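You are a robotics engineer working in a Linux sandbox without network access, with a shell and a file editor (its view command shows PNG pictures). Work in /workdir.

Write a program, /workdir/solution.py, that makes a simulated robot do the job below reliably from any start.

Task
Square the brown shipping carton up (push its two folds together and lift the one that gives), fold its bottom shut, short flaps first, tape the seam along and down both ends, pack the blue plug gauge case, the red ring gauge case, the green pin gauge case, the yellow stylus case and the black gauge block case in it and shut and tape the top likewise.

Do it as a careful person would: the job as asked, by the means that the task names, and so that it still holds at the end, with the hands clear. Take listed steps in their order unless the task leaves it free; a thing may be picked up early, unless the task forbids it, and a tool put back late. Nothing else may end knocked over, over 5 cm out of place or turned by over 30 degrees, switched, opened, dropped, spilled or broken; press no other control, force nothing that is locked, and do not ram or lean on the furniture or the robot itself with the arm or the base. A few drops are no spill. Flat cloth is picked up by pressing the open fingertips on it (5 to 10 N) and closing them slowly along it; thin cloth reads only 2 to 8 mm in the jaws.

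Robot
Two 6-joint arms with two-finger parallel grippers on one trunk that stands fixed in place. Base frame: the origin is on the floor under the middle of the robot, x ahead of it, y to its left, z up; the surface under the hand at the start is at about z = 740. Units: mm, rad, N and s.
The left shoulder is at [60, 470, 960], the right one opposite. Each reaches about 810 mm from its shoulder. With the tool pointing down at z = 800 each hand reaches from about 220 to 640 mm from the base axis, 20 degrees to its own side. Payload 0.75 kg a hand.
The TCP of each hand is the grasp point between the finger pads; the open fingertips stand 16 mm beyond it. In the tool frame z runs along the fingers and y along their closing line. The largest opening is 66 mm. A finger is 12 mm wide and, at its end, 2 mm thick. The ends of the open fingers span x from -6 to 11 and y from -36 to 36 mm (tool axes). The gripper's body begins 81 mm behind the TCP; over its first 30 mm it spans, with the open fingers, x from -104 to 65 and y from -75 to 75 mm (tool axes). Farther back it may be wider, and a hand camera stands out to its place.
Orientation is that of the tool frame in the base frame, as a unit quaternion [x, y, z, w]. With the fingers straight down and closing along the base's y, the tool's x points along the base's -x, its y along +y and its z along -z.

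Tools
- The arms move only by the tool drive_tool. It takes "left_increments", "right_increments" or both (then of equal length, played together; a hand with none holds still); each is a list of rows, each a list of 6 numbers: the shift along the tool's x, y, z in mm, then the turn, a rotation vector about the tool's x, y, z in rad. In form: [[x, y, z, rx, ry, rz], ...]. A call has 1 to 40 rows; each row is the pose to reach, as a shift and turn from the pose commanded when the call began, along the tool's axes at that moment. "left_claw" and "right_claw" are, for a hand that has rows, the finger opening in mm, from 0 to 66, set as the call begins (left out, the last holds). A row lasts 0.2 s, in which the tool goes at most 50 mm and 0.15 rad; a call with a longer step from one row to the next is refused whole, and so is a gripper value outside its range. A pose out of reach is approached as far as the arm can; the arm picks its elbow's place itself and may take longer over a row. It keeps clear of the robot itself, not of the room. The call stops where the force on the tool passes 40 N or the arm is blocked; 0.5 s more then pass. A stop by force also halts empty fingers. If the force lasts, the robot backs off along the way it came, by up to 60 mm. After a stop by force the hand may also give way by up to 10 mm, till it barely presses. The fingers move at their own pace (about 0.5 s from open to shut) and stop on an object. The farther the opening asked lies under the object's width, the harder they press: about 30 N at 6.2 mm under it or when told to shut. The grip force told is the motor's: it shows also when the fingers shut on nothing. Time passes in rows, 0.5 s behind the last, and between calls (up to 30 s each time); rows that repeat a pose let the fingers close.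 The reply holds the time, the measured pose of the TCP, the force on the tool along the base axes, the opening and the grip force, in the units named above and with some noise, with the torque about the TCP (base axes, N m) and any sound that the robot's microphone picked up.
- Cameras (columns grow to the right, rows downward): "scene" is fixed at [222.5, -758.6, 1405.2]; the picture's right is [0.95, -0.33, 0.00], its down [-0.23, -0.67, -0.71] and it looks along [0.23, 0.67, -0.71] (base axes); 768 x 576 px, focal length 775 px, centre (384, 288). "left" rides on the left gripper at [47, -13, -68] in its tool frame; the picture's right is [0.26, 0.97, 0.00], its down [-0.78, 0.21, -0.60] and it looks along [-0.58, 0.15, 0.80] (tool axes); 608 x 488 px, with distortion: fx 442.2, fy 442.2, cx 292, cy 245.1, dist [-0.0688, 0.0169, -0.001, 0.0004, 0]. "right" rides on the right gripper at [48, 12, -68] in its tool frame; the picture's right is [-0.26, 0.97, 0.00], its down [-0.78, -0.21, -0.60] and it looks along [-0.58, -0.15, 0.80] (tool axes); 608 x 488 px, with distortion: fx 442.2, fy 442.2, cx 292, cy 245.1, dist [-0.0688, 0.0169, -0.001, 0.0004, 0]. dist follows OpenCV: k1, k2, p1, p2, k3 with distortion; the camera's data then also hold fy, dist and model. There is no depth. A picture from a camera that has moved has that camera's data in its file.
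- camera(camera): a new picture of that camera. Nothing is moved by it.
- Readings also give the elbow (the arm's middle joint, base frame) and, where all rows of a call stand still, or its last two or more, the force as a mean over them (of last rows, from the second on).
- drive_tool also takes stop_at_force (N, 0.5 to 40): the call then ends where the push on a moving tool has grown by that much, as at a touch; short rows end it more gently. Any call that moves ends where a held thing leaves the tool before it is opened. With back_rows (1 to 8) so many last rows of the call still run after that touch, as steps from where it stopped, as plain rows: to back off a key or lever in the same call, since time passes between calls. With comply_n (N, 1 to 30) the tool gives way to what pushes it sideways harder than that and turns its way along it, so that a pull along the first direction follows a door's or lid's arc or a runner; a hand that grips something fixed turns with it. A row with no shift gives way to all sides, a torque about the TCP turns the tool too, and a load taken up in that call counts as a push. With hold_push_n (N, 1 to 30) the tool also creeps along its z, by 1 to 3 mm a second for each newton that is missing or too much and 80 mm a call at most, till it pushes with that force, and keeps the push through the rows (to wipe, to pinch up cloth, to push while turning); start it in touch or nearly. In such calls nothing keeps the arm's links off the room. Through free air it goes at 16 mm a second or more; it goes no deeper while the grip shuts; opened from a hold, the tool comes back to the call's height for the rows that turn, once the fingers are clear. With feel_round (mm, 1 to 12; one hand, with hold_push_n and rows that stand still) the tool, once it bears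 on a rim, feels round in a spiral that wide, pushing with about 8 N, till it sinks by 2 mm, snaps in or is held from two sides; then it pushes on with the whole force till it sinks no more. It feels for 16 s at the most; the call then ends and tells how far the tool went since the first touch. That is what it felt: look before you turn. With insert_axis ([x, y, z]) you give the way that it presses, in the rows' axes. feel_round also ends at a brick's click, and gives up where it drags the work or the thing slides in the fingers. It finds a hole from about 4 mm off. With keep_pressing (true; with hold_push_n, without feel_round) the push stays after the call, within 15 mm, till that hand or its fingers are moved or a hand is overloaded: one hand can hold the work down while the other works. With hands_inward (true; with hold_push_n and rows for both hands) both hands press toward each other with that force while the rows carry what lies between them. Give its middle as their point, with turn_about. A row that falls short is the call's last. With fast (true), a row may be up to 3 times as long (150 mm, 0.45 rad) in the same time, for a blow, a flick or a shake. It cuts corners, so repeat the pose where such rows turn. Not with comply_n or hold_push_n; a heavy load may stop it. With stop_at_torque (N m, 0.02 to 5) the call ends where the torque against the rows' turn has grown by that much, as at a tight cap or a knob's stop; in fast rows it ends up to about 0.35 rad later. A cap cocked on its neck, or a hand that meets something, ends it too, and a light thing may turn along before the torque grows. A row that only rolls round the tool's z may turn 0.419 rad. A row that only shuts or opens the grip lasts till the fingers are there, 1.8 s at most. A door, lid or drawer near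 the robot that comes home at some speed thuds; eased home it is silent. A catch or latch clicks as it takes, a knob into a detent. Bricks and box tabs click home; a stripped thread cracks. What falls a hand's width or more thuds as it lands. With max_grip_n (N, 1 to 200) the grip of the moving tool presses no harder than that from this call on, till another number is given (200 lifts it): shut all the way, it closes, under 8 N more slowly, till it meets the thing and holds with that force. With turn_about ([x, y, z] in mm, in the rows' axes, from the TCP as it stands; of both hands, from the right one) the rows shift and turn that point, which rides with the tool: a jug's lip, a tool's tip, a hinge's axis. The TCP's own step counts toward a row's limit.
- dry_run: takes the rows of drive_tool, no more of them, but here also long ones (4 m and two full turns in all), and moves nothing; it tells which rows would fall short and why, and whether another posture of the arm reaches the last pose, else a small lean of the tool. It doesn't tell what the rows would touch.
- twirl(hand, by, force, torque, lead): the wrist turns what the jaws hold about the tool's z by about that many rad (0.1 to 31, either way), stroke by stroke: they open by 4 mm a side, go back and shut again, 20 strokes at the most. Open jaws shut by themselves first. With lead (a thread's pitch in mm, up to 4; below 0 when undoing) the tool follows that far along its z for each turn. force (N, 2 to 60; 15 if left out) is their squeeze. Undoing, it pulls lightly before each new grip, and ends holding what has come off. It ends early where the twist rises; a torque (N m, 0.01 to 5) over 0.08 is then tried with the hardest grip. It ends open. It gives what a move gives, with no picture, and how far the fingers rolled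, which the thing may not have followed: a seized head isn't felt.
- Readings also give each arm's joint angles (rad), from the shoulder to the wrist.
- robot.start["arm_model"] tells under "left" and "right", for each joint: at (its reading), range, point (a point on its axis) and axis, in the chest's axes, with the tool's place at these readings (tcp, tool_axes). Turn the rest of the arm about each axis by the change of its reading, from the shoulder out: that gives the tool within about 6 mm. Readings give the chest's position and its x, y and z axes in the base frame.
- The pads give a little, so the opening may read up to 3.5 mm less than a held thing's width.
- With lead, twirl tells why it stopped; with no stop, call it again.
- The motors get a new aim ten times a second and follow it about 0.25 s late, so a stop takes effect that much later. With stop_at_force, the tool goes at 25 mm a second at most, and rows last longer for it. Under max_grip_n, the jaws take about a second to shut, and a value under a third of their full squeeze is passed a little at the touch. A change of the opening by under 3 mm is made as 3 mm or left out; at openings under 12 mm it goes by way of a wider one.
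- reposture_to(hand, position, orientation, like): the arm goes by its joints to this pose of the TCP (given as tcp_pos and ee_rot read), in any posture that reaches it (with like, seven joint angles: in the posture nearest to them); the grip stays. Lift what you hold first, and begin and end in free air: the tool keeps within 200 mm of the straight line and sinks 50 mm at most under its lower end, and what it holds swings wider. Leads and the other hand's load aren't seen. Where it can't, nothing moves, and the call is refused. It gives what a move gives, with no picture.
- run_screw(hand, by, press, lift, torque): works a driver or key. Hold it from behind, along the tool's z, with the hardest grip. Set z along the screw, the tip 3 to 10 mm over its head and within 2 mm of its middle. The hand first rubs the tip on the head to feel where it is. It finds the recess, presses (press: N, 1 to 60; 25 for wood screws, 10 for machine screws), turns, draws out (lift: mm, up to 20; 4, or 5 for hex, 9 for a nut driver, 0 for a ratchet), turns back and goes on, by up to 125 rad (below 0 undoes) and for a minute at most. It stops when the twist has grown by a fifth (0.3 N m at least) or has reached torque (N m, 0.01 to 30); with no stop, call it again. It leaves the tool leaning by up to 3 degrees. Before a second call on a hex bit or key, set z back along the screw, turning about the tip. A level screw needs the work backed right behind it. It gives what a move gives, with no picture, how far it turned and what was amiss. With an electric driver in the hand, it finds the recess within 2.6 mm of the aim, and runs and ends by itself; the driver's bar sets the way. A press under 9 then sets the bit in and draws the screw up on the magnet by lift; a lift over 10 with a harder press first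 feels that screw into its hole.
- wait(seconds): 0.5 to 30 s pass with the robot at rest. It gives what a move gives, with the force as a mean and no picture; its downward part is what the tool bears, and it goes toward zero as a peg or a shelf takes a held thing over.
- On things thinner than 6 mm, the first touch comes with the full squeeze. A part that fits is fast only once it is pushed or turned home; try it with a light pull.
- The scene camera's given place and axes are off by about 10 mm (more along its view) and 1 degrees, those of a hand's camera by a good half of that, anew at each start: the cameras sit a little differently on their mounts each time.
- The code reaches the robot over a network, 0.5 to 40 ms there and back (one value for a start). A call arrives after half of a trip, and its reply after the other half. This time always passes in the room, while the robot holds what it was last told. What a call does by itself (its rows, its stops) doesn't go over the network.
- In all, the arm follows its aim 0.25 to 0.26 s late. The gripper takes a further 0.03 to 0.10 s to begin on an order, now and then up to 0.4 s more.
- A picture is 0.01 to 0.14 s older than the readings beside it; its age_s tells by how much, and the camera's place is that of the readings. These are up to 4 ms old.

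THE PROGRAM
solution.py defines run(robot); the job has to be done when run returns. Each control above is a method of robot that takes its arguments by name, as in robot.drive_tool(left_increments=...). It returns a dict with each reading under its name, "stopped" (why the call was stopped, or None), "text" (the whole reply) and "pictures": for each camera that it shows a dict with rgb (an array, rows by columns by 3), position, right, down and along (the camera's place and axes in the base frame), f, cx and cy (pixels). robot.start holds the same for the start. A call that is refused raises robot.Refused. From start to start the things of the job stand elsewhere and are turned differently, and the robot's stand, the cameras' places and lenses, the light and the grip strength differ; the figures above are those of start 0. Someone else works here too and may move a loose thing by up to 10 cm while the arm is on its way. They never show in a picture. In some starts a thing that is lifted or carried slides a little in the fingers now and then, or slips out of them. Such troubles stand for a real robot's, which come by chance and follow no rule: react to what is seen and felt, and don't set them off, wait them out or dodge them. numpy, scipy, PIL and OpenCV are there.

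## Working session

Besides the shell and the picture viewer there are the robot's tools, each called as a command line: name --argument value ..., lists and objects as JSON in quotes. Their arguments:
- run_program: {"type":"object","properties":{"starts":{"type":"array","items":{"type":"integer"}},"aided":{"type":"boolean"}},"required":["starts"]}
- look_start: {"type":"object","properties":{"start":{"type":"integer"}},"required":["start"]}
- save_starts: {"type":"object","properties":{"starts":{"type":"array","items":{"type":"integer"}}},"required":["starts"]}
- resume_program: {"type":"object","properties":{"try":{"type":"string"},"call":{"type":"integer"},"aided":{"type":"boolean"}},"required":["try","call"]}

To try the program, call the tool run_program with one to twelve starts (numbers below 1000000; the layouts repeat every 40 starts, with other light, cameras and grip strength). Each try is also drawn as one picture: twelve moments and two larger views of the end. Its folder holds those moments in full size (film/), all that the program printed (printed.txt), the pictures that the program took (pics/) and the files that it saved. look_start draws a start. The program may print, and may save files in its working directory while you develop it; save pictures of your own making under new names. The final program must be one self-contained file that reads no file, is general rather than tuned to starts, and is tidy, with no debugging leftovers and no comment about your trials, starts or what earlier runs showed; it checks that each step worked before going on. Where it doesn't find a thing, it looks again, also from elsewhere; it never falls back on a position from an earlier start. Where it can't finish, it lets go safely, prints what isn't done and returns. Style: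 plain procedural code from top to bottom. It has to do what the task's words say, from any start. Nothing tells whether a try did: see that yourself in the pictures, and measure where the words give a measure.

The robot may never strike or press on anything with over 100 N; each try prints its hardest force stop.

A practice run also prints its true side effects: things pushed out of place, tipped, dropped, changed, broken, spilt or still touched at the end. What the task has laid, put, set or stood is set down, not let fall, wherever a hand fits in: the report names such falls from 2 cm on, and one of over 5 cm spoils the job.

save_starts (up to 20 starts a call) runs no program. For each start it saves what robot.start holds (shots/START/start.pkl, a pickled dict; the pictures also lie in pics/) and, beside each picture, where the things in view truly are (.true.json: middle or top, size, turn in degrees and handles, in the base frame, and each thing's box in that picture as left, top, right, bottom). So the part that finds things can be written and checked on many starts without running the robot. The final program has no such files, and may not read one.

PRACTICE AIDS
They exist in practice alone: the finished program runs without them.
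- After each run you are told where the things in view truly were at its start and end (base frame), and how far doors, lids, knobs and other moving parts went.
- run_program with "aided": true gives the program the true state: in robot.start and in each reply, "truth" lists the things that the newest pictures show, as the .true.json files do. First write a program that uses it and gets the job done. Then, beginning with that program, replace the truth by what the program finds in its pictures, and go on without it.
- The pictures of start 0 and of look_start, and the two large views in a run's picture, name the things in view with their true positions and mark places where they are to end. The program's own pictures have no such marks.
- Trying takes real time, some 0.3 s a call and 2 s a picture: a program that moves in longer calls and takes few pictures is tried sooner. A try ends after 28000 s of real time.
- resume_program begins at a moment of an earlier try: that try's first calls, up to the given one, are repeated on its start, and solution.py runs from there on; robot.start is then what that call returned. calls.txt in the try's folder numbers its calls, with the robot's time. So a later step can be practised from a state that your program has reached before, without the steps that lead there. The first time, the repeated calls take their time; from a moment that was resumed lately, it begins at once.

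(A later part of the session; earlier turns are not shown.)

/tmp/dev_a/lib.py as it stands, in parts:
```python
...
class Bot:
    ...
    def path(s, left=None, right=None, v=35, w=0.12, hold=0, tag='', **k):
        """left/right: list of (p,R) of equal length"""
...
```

run_program --starts '[6027,6067,6088,6135,6163]'

```text
start 6027: the program ran to its end; ended at 1443 s after 538 calls; force stops 0; side effects: none; picture: runs/088_start6027/film.png
truly, at the start (base frame, mm): brown shipping carton middle [314.0, -8.0, 742.0], turned -113.0 degrees; blue plug gauge case middle [392.0, 306.0, 758.0], turned -90.0 degrees; brown shipping carton inside top [273.0, 9.0, 823.0], turned -113.0 degrees; red ring gauge case middle [412.0, 220.0, 759.0], turned -90.0 degrees; green pin gauge case middle [250.0, 220.0, 760.0], turned -90.0 degrees; yellow stylus case middle [265.0, 306.0, 757.0], turned -90.0 degrees; black gauge block case middle [330.0, 220.0, 758.0], turned -90.0 degrees; brown shipping carton left wall middle [327.0, 24.0, 748.0], turned to 2.0 degrees (shut 90.0, open 0.0); brown shipping carton left bottom flap middle [247.0, 58.0, 748.0], turned to 0.0 degrees (shut 90.0, open 0.0); brown shipping carton front bottom flap middle [229.0, 27.0, 742.0], turned to 0.0 degrees (shut 90.0, open 0.0); brown shipping carton left top flap middle [408.0, -10.0, 748.0], turned to 0.0 degrees (shut 90.0, open 0.0); brown shipping carton front top flap middle [398.0, -44.0, 742.0], turned to 0.0 degrees (shut 90.0, open 0.0); brown shipping carton back wall middle [251.0, -156.0, 751.0], turned to 178.0 degrees (shut 90.0, open 0.0); brown shipping carton back bottom flap middle [167.0, -120.0, 751.0], turned to 0.0 degrees (shut 90.0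, open 0.0); brown shipping carton back top flap middle [335.0, -191.0, 751.0], turned to 0.0 degrees (shut 90.0, open 0.0); grey outgoing tray middle [330.0, 260.0, 748.0], turned -90.0 degrees
truly, at the end (base frame, mm): brown shipping carton middle [436.0, -124.0, 792.0], turned -91.0 degrees; yellow polishing cloth middle [301.0, -633.0, 759.0], its own corners [[245.0, -635.0, 741.0], [300.0, -715.0, 741.0], [351.0, -712.0, 745.0], [290.0, -494.0, 741.0]], 27% lying open; grey outgoing tray middle [330.0, 260.0, 748.0], turned -90.0 degrees; red tape gun middle [346.0, -333.0, 769.0], turned -10.0 degrees
truly, parts that move: brown shipping carton left wall turns from 90 (shut) to 0 (open) degrees: 2 at the start, 2 to 135 on the way, 88.4 at the end; brown shipping carton left bottom flap turns from 90 (shut) to 0 (open) degrees: 0 at the start, 0 to 153.4 on the way, 89.7 at the end; brown shipping carton front bottom flap turns from 90 (shut) to 0 (open) degrees: 0 at the start, 0 to 90.5 on the way, 90 at the end; brown shipping carton left top flap turns from 90 (shut) to 0 (open) degrees: 0 at the start, 0 to 158.8 on the way, 96.8 at the end; brown shipping carton front top flap turns from 90 (shut) to 0 (open) degrees: 0 at the start, -28.7 to 90.5 on the way, 90.3 at the end; brown shipping carton back wall turns from 90 (shut) to 0 (open) degrees: 178 at the start, 45 to 178 on the way, 91.6 at the end; brown shipping carton back bottom flap turns from 90 (shut) to 0 (open) degrees: 0 at the start, -11.9 to 90.5 on the way, 90 at the end; brown shipping carton back top flap turns from 90 (shut) to 0 (open) degrees: 0 at the start, -28.3 to 90.5 on the way, 90.5 at the end
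Trouble while trying to pack the black case: the black case has been moved
The carton is packed and taped.

start 6067: the program ran to its end; ended at 1596 s after 603 calls; force stops 0; side effects: none; picture: runs/088_start6067/film.png
truly, at the start (base frame, mm): brown shipping carton middle [314.0, -8.0, 742.0], turned -113.0 degrees; blue plug gauge case middle [392.0, 306.0, 758.0], turned -90.0 degrees; brown shipping carton inside top [273.0, 9.0, 823.0], turned -113.0 degrees; red ring gauge case middle [412.0, 220.0, 759.0], turned -90.0 degrees; green pin gauge case middle [250.0, 220.0, 760.0], turned -90.0 degrees; yellow stylus case middle [265.0, 306.0, 757.0], turned -90.0 degrees; black gauge block case middle [330.0, 220.0, 758.0], turned -90.0 degrees; brown shipping carton left wall middle [327.0, 24.0, 748.0], turned to 2.0 degrees (shut 90.0, open 0.0); brown shipping carton left bottom flap middle [247.0, 58.0, 748.0], turned to 0.0 degrees (shut 90.0, open 0.0); brown shipping carton front bottom flap middle [229.0, 27.0, 742.0], turned to 0.0 degrees (shut 90.0, open 0.0); brown shipping carton left top flap middle [408.0, -10.0, 748.0], turned to 0.0 degrees (shut 90.0, open 0.0); brown shipping carton front top flap middle [398.0, -44.0, 742.0], turned to 0.0 degrees (shut 90.0, open 0.0); brown shipping carton back wall middle [251.0, -156.0, 751.0], turned to 178.0 degrees (shut 90.0, open 0.0); brown shipping carton back bottom flap middle [167.0, -120.0, 751.0], turned to 0.0 degrees (shut 90.0, open 0.0); brown shipping carton back top flap middle [335.0, -191.0, 751.0], turned to 0.0 degrees (shut 90.0, open 0.0); brown shipping carton right wall middle [237.0, -188.0, 745.0], turned to 2.0 degrees (shut 90.0, open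 0.0)
truly, at the end (base frame, mm): brown shipping carton middle [431.0, -149.0, 792.0], turned -91.0 degrees; yellow polishing cloth middle [301.0, -633.0, 759.0], its own corners [[245.0, -635.0, 741.0], [300.0, -715.0, 741.0], [351.0, -712.0, 745.0], [290.0, -494.0, 741.0]], 27% lying open; red tape gun middle [345.0, -343.0, 769.0], turned -9.0 degrees
truly, parts that move: brown shipping carton left wall turns from 90 (shut) to 0 (open) degrees: 2 at the start, 2 to 135 on the way, 89 at the end; brown shipping carton left bottom flap turns from 90 (shut) to 0 (open) degrees: 0 at the start, 0 to 155.1 on the way, 89.7 at the end; brown shipping carton front bottom flap turns from 90 (shut) to 0 (open) degrees: 0 at the start, 0 to 90.7 on the way, 90 at the end; brown shipping carton left top flap turns from 90 (shut) to 0 (open) degrees: 0 at the start, 0 to 158.9 on the way, 96.9 at the end; brown shipping carton front top flap turns from 90 (shut) to 0 (open) degrees: 0 at the start, -30.3 to 90.6 on the way, 90.4 at the end; brown shipping carton back wall turns from 90 (shut) to 0 (open) degrees: 178 at the start, 45 to 178 on the way, 91 at the end; brown shipping carton back bottom flap turns from 90 (shut) to 0 (open) degrees: 0 at the start, -12.1 to 90.6 on the way, 90 at the end; brown shipping carton back top flap turns from 90 (shut) to 0 (open) degrees: 0 at the start, -28.8 to 90.8 on the way, 90.7 at the end
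Trouble while trying to pack the yellow case: the yellow case has been moved
Trouble while trying to pack the yellow case: stopped in row 1 (right hand): the held thing left the tool; the commanded pose is now the measured one
The carton is packed and taped.

start 6088: the program ran to its end; ended at 1374 s after 493 calls; force stops 0; side effects: none; picture: runs/088_start6088/film.png
truly, at the start (base frame, mm): brown shipping carton middle [340.0, -30.0, 742.0], turned -83.0 degrees; blue plug gauge case middle [422.0, 284.0, 758.0], turned -109.0 degrees; brown shipping carton inside top [296.0, -36.0, 823.0], turned -83.0 degrees; red ring gauge case middle [414.0, 196.0, 759.0], turned -109.0 degrees; green pin gauge case middle [260.0, 248.0, 760.0], turned -109.0 degrees; yellow stylus case middle [302.0, 324.0, 757.0], turned -109.0 degrees; black gauge block case middle [336.0, 222.0, 758.0], turned -109.0 degrees; grey outgoing tray middle [349.0, 260.0, 748.0], turned -109.0 degrees; brown shipping carton left bottom flap middle [249.0, -6.0, 748.0], turned to 0.0 degrees (shut 90.0, open 0.0); brown shipping carton front bottom flap middle [250.0, -41.0, 742.0], turned to 0.0 degrees (shut 90.0, open 0.0); brown shipping carton left wall middle [336.0, 5.0, 748.0], turned to 2.0 degrees (shut 90.0, open 0.0); brown shipping carton back bottom flap middle [269.0, -200.0, 751.0], turned to 0.0 degrees (shut 90.0, open 0.0); brown shipping carton back wall middle [360.0, -189.0, 751.0], turned to 178.0 degrees (shut 90.0, open 0.0); brown shipping carton left top flap middle [423.0, 15.0, 748.0], turned to 0.0 degrees (shut 90.0, open 0.0); brown shipping carton front top flap middle [431.0, -19.0, 742.0], turned to 0.0 degrees (shut 90.0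, open 0.0); brown shipping carton back top flap middle [450.0, -178.0, 751.0], turned to 0.0 degrees (shut 90.0, open 0.0)
truly, at the end (base frame, mm): brown shipping carton middle [471.0, -161.0, 792.0], turned -90.0 degrees; yellow polishing cloth middle [351.0, -633.0, 759.0], its own corners [[295.0, -635.0, 741.0], [350.0, -715.0, 741.0], [401.0, -712.0, 745.0], [340.0, -494.0, 741.0]], 27% lying open; grey outgoing tray middle [349.0, 260.0, 748.0], turned -109.0 degrees; red tape gun middle [359.0, -375.0, 769.0], turned -12.0 degrees; brown shipping carton right wall middle [388.0, -278.0, 792.0], turned to 89.5 degrees (shut 90.0, open 0.0); brown shipping carton right top flap middle [389.0, -237.0, 834.0], turned to 97.5 degrees (shut 90.0, open 0.0)
truly, parts that move: brown shipping carton left bottom flap turns from 90 (shut) to 0 (open) degrees: 0 at the start, 0 to 158.6 on the way, 89.7 at the end; brown shipping carton front bottom flap turns from 90 (shut) to 0 (open) degrees: 0 at the start, 0 to 90.8 on the way, 90 at the end; brown shipping carton left wall turns from 90 (shut) to 0 (open) degrees: 2 at the start, 2 to 135 on the way, 89.5 at the end; brown shipping carton back bottom flap turns from 90 (shut) to 0 (open) degrees: 0 at the start, -12.6 to 90.7 on the way, 90 at the end; brown shipping carton back wall turns from 90 (shut) to 0 (open) degrees: 178 at the start, 45 to 178 on the way, 90.5 at the end; brown shipping carton left top flap turns from 90 (shut) to 0 (open) degrees: 0 at the start, 0 to 156.1 on the way, 96 at the end; brown shipping carton front top flap turns from 90 (shut) to 0 (open) degrees: 0 at the start, -31.2 to 90.6 on the way, 90.4 at the end; brown shipping carton back top flap turns from 90 (shut) to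 0 (open) degrees: 0 at the start, -29.4 to 90.7 on the way, 90.7 at the end
The carton is packed and taped.

start 6135: the program ran to its end; ended at 1266 s after 467 calls; force stops 0; side effects: none; picture: runs/088_start6135/film.png
truly, at the start (base frame, mm): brown shipping carton middle [429.0, -239.0, 742.0], turned -101.0 degrees; blue plug gauge case middle [420.0, 14.0, 758.0], turned -178.0 degrees; brown shipping carton inside top [385.0, -230.0, 823.0], turned -101.0 degrees; red ring gauge case middle [334.0, -10.0, 759.0], turned -178.0 degrees; green pin gauge case middle [328.0, 152.0, 760.0], turned -178.0 degrees; yellow stylus case middle [414.0, 141.0, 757.0], turned -178.0 degrees; black gauge block case middle [331.0, 72.0, 758.0], turned -178.0 degrees; grey outgoing tray middle [371.0, 74.0, 748.0], turned -178.0 degrees; brown shipping carton left wall middle [435.0, -204.0, 748.0], turned to 2.0 degrees (shut 90.0, open 0.0); brown shipping carton back wall middle [398.0, -396.0, 751.0], turned to 178.0 degrees (shut 90.0, open 0.0); brown shipping carton front bottom flap middle [339.0, -221.0, 742.0], turned to 0.0 degrees (shut 90.0, open 0.0); brown shipping carton left bottom flap middle [349.0, -188.0, 748.0], turned to 0.0 degrees (shut 90.0, open 0.0); brown shipping carton front top flap middle [518.0, -256.0, 742.0], turned to 0.0 degrees (shut 90.0, open 0.0); brown shipping carton left top flap middle [521.0, -221.0, 748.0], turned to 0.0 degrees (shut 90.0, open 0.0); brown shipping carton back bottom flap middle [309.0, -379.0, 751.0], turned to 0.0 degrees (shut 90.0, open 0.0); brown shipping carton back top flap middle [488.0, -413.0, 751.0], turned to 0.0 degrees (shut 90.0, open 0.0)
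truly, at the end (base frame, mm): brown shipping carton middle [437.0, -207.0, 792.0], turned -87.0 degrees; red tape gun middle [438.0, -610.0, 769.0], turned -2.0 degrees; yellow polishing cloth middle [400.0, -831.0, 758.0], its own corners [[345.0, -835.0, 741.0], [399.0, -915.0, 741.0], [462.0, -908.0, 741.0], [379.0, -695.0, 741.0]], 29% lying open; brown shipping carton right wall middle [361.0, -329.0, 792.0], turned to 89.2 degrees (shut 90.0, open 0.0); brown shipping carton right top flap middle [359.0, -288.0, 839.0], turned to 90.0 degrees (shut 90.0, open 0.0); grey outgoing tray middle [371.0, 74.0, 748.0], turned -178.0 degrees
truly, parts that move: brown shipping carton left wall turns from 90 (shut) to 0 (open) degrees: 2 at the start, 2 to 135 on the way, 89.2 at the end; brown shipping carton back wall turns from 90 (shut) to 0 (open) degrees: 178 at the start, 45 to 178 on the way, 90.8 at the end; brown shipping carton front bottom flap turns from 90 (shut) to 0 (open) degrees: 0 at the start, 0 to 90.7 on the way, 90 at the end; brown shipping carton left bottom flap turns from 90 (shut) to 0 (open) degrees: 0 at the start, 0 to 148 on the way, 89.7 at the end; brown shipping carton front top flap turns from 90 (shut) to 0 (open) degrees: 0 at the start, -31.9 to 90.5 on the way, 90.2 at the end; brown shipping carton left top flap turns from 90 (shut) to 0 (open) degrees: 0 at the start, 0 to 154 on the way, 93.8 at the end; brown shipping carton back bottom flap turns from 90 (shut) to 0 (open) degrees: 0 at the start, -12.4 to 90.7 on the way, 90 at the end; brown shipping carton back top flap turns from 90 (shut) to 0 (open) degrees: 0 at the start, -27 to 90.5 on the way, 90.3 at the end
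The carton is packed and taped.

start 6163: the program ran to its end; ended at 1295 s after 474 calls; force stops 0; side effects: none; picture: runs/088_start6163/film.png
truly, at the start (base frame, mm): brown shipping carton middle [438.0, -116.0, 742.0], turned -93.0 degrees; blue plug gauge case middle [357.0, 239.0, 758.0], turned -5.0 degrees; brown shipping carton inside top [393.0, -114.0, 823.0], turned -93.0 degrees; red ring gauge case middle [445.0, 251.0, 759.0], turned -5.0 degrees; green pin gauge case middle [431.0, 90.0, 760.0], turned -5.0 degrees; yellow stylus case middle [347.0, 112.0, 757.0], turned -5.0 degrees; black gauge block case middle [438.0, 170.0, 758.0], turned -5.0 degrees; brown shipping carton left bottom flap middle [352.0, -76.0, 748.0], turned to 0.0 degrees (shut 90.0, open 0.0); brown shipping carton front bottom flap middle [347.0, -111.0, 742.0], turned to 0.0 degrees (shut 90.0, open 0.0); brown shipping carton left wall middle [440.0, -81.0, 748.0], turned to 2.0 degrees (shut 90.0, open 0.0); brown shipping carton back bottom flap middle [339.0, -271.0, 751.0], turned to 0.0 degrees (shut 90.0, open 0.0); brown shipping carton back wall middle [430.0, -276.0, 751.0], turned to 178.0 degrees (shut 90.0, open 0.0); brown shipping carton left top flap middle [527.0, -85.0, 748.0], turned to 0.0 degrees (shut 90.0, open 0.0); brown shipping carton front top flap middle [529.0, -120.0, 742.0], turned to 0.0 degrees (shut 90.0, open 0.0); grey outgoing tray middle [398.0, 173.0, 748.0], turned -5.0 degrees; brown shipping carton back top flap middle [521.0, -280.0, 751.0], turned to 0.0 degrees (shut 90.0, open 0.0)
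truly, at the end (base frame, mm): brown shipping carton middle [462.0, -162.0, 792.0], turned -89.0 degrees; yellow polishing cloth middle [401.0, -733.0, 759.0], its own corners [[345.0, -735.0, 741.0], [400.0, -815.0, 741.0], [451.0, -812.0, 745.0], [390.0, -594.0, 741.0]], 27% lying open; red tape gun middle [437.0, -474.0, 769.0], turned 11.0 degrees; grey outgoing tray middle [398.0, 173.0, 748.0], turned -5.0 degrees; brown shipping carton right wall middle [383.0, -281.0, 792.0], turned to 89.5 degrees (shut 90.0, open 0.0)
truly, parts that move: brown shipping carton left bottom flap turns from 90 (shut) to 0 (open) degrees: 0 at the start, 0 to 152.3 on the way, 89.7 at the end; brown shipping carton front bottom flap turns from 90 (shut) to 0 (open) degrees: 0 at the start, -1.4 to 90.8 on the way, 90 at the end; brown shipping carton left wall turns from 90 (shut) to 0 (open) degrees: 2 at the start, 2 to 135 on the way, 89.5 at the end; brown shipping carton back bottom flap turns from 90 (shut) to 0 (open) degrees: 0 at the start, -13.3 to 90.7 on the way, 90 at the end; brown shipping carton back wall turns from 90 (shut) to 0 (open) degrees: 178 at the start, 45 to 178 on the way, 90.5 at the end; brown shipping carton left top flap turns from 90 (shut) to 0 (open) degrees: 0 at the start, 0 to 158.2 on the way, 96.6 at the end; brown shipping carton front top flap turns from 90 (shut) to 0 (open) degrees: 0 at the start, -30.8 to 90.7 on the way, 90.4 at the end; brown shipping carton back top flap turns from 90 (shut) to 0 (open) degrees: 0 at the start, -28 to 90.8 on the way, 90.7 at the end
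The carton is packed and taped.
```

```bash
cd /workdir; cmp solution.py runs/088_start6163/solution.py && echo same; python3 - <<'E'
import cv2,glob,numpy as np,os
rows=[]
for d in sorted(glob.glob('runs/088_*'))+['runs/085_start5246']:
    fs=sorted(glob.glob(d+'/pics/*.png'),key=lambda f:int(os.path.basename(f).split('_')[0]))
    ims=[cv2.resize(cv2.imread(d+'/film.png')[600:1000,53:586],(330,248))]+[cv2.resize(cv2.imread(f),(310,248)) for f in fs[-9:] if 'scene' not in f][-9:][1:7:1]
    r=np.hstack(ims[:6]); cv2.putText(r,d[-4:],(5,22),0,0.8,(0,255,255),2); rows.append(r)
cv2.imwrite('tmp/mt.png',np.vstack(rows))
E
```

```text
same
```

View /workdir/tmp/mt.png

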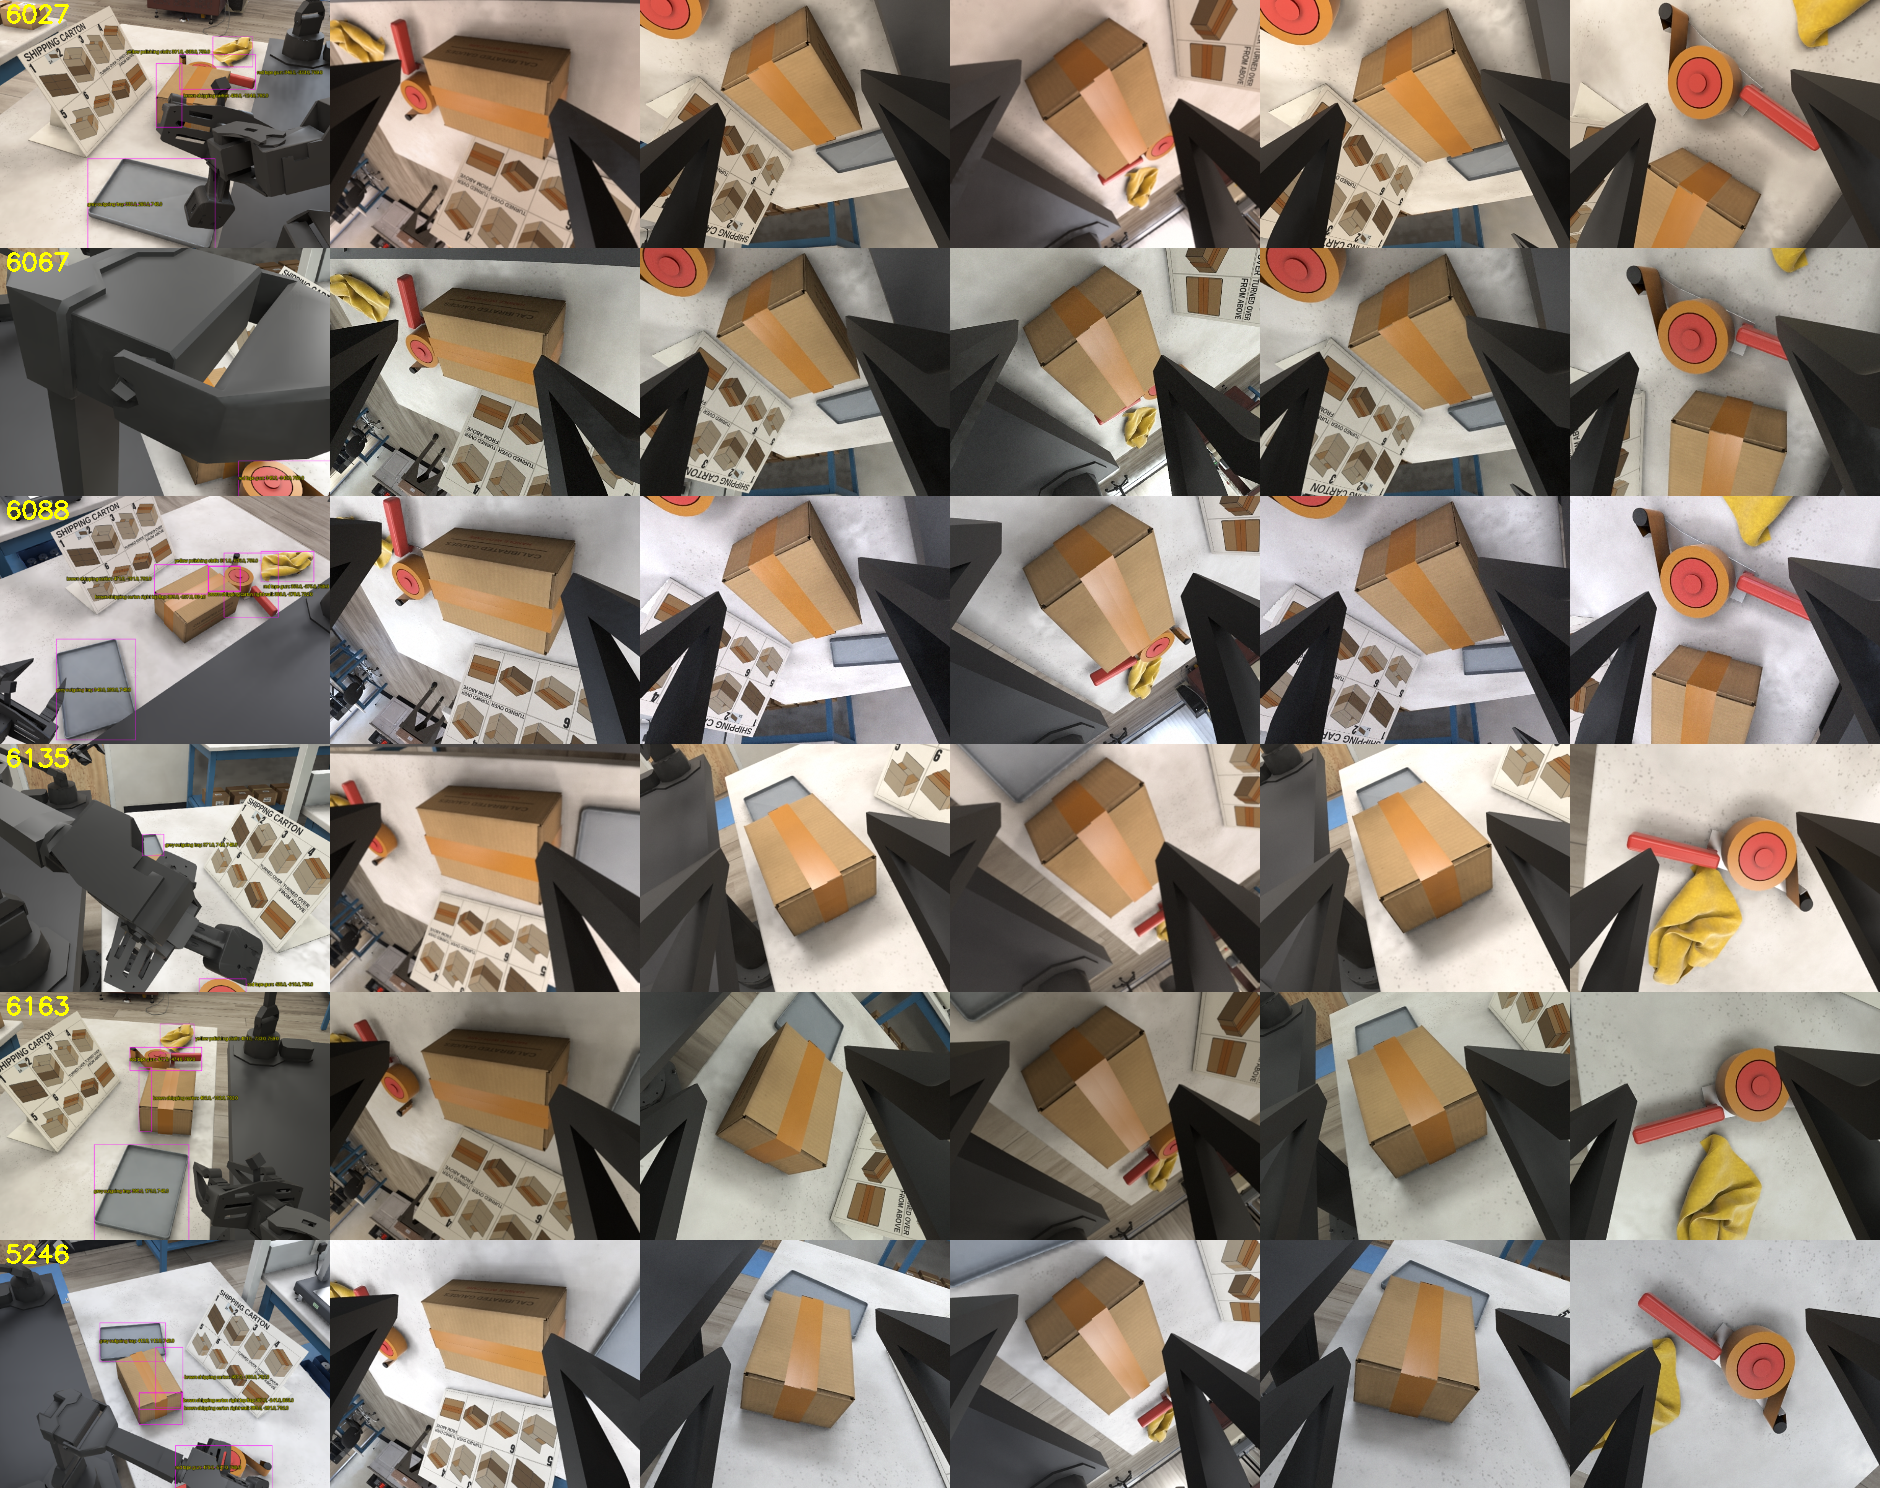

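View /workdir/runs/088_start6067/film.png

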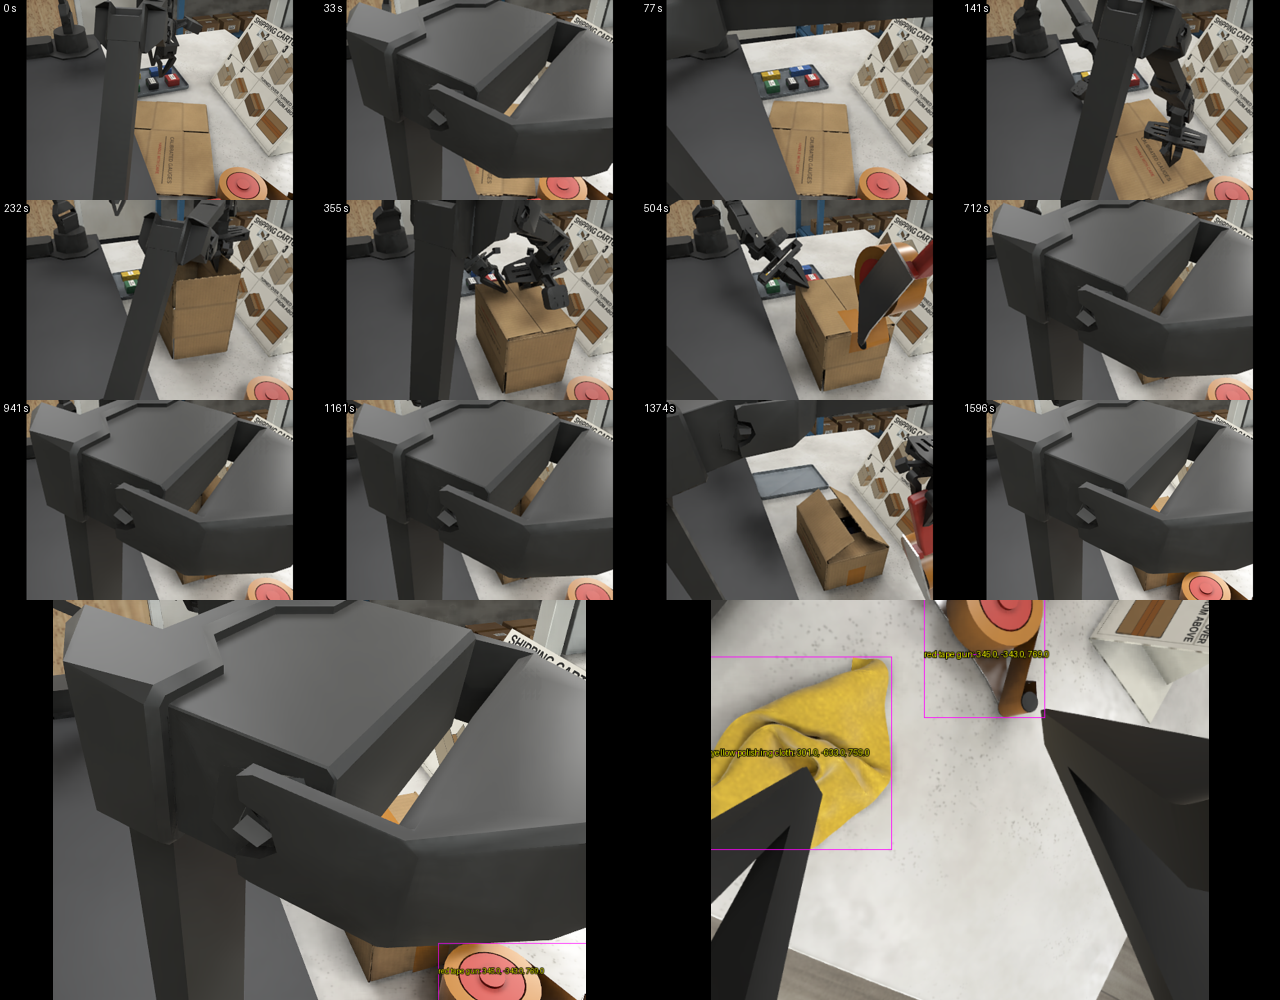

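View /workdir/runs/085_start5246/film.png

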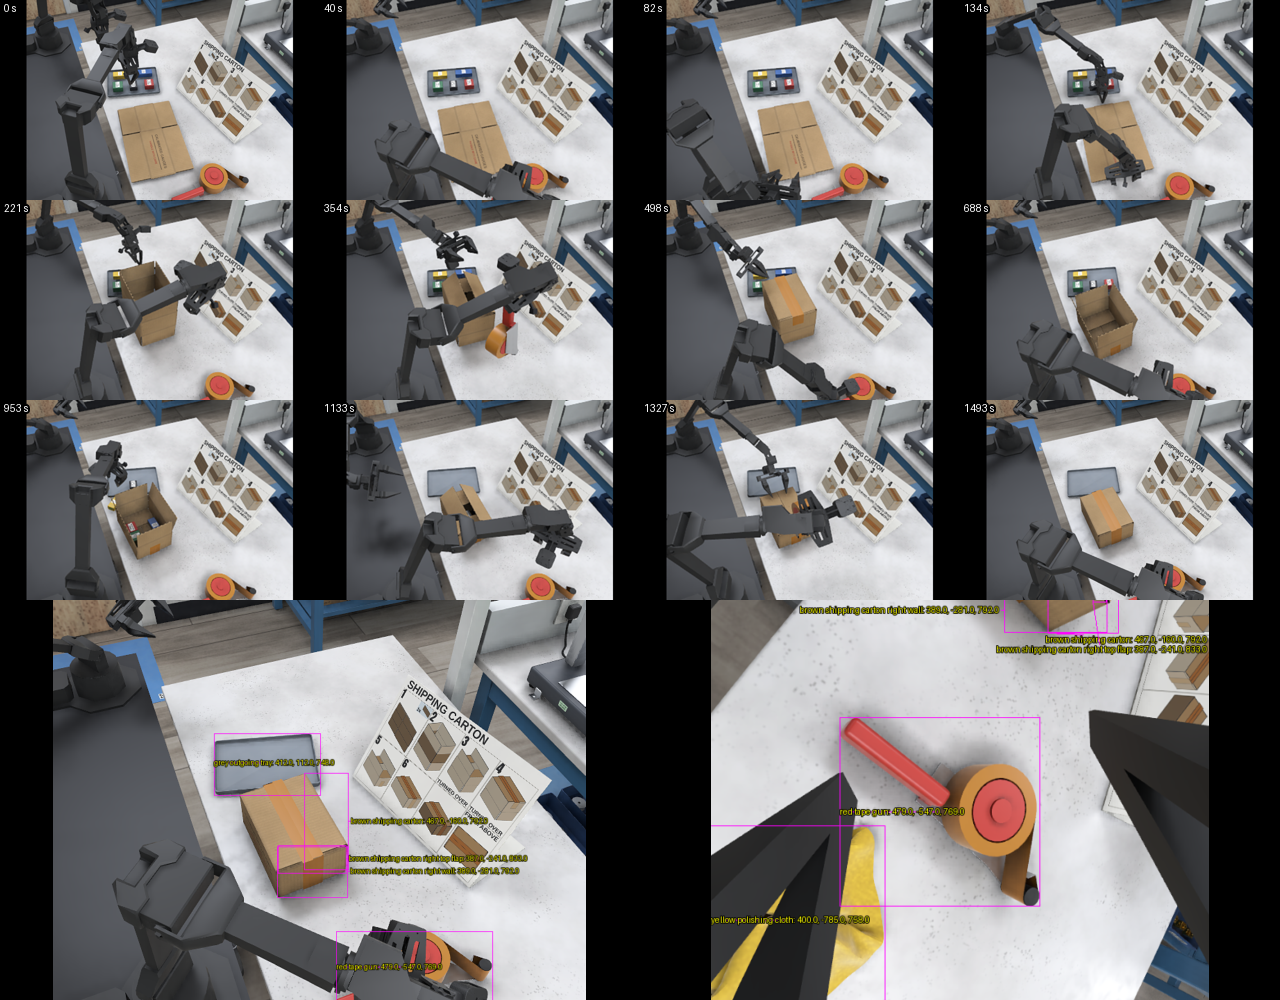

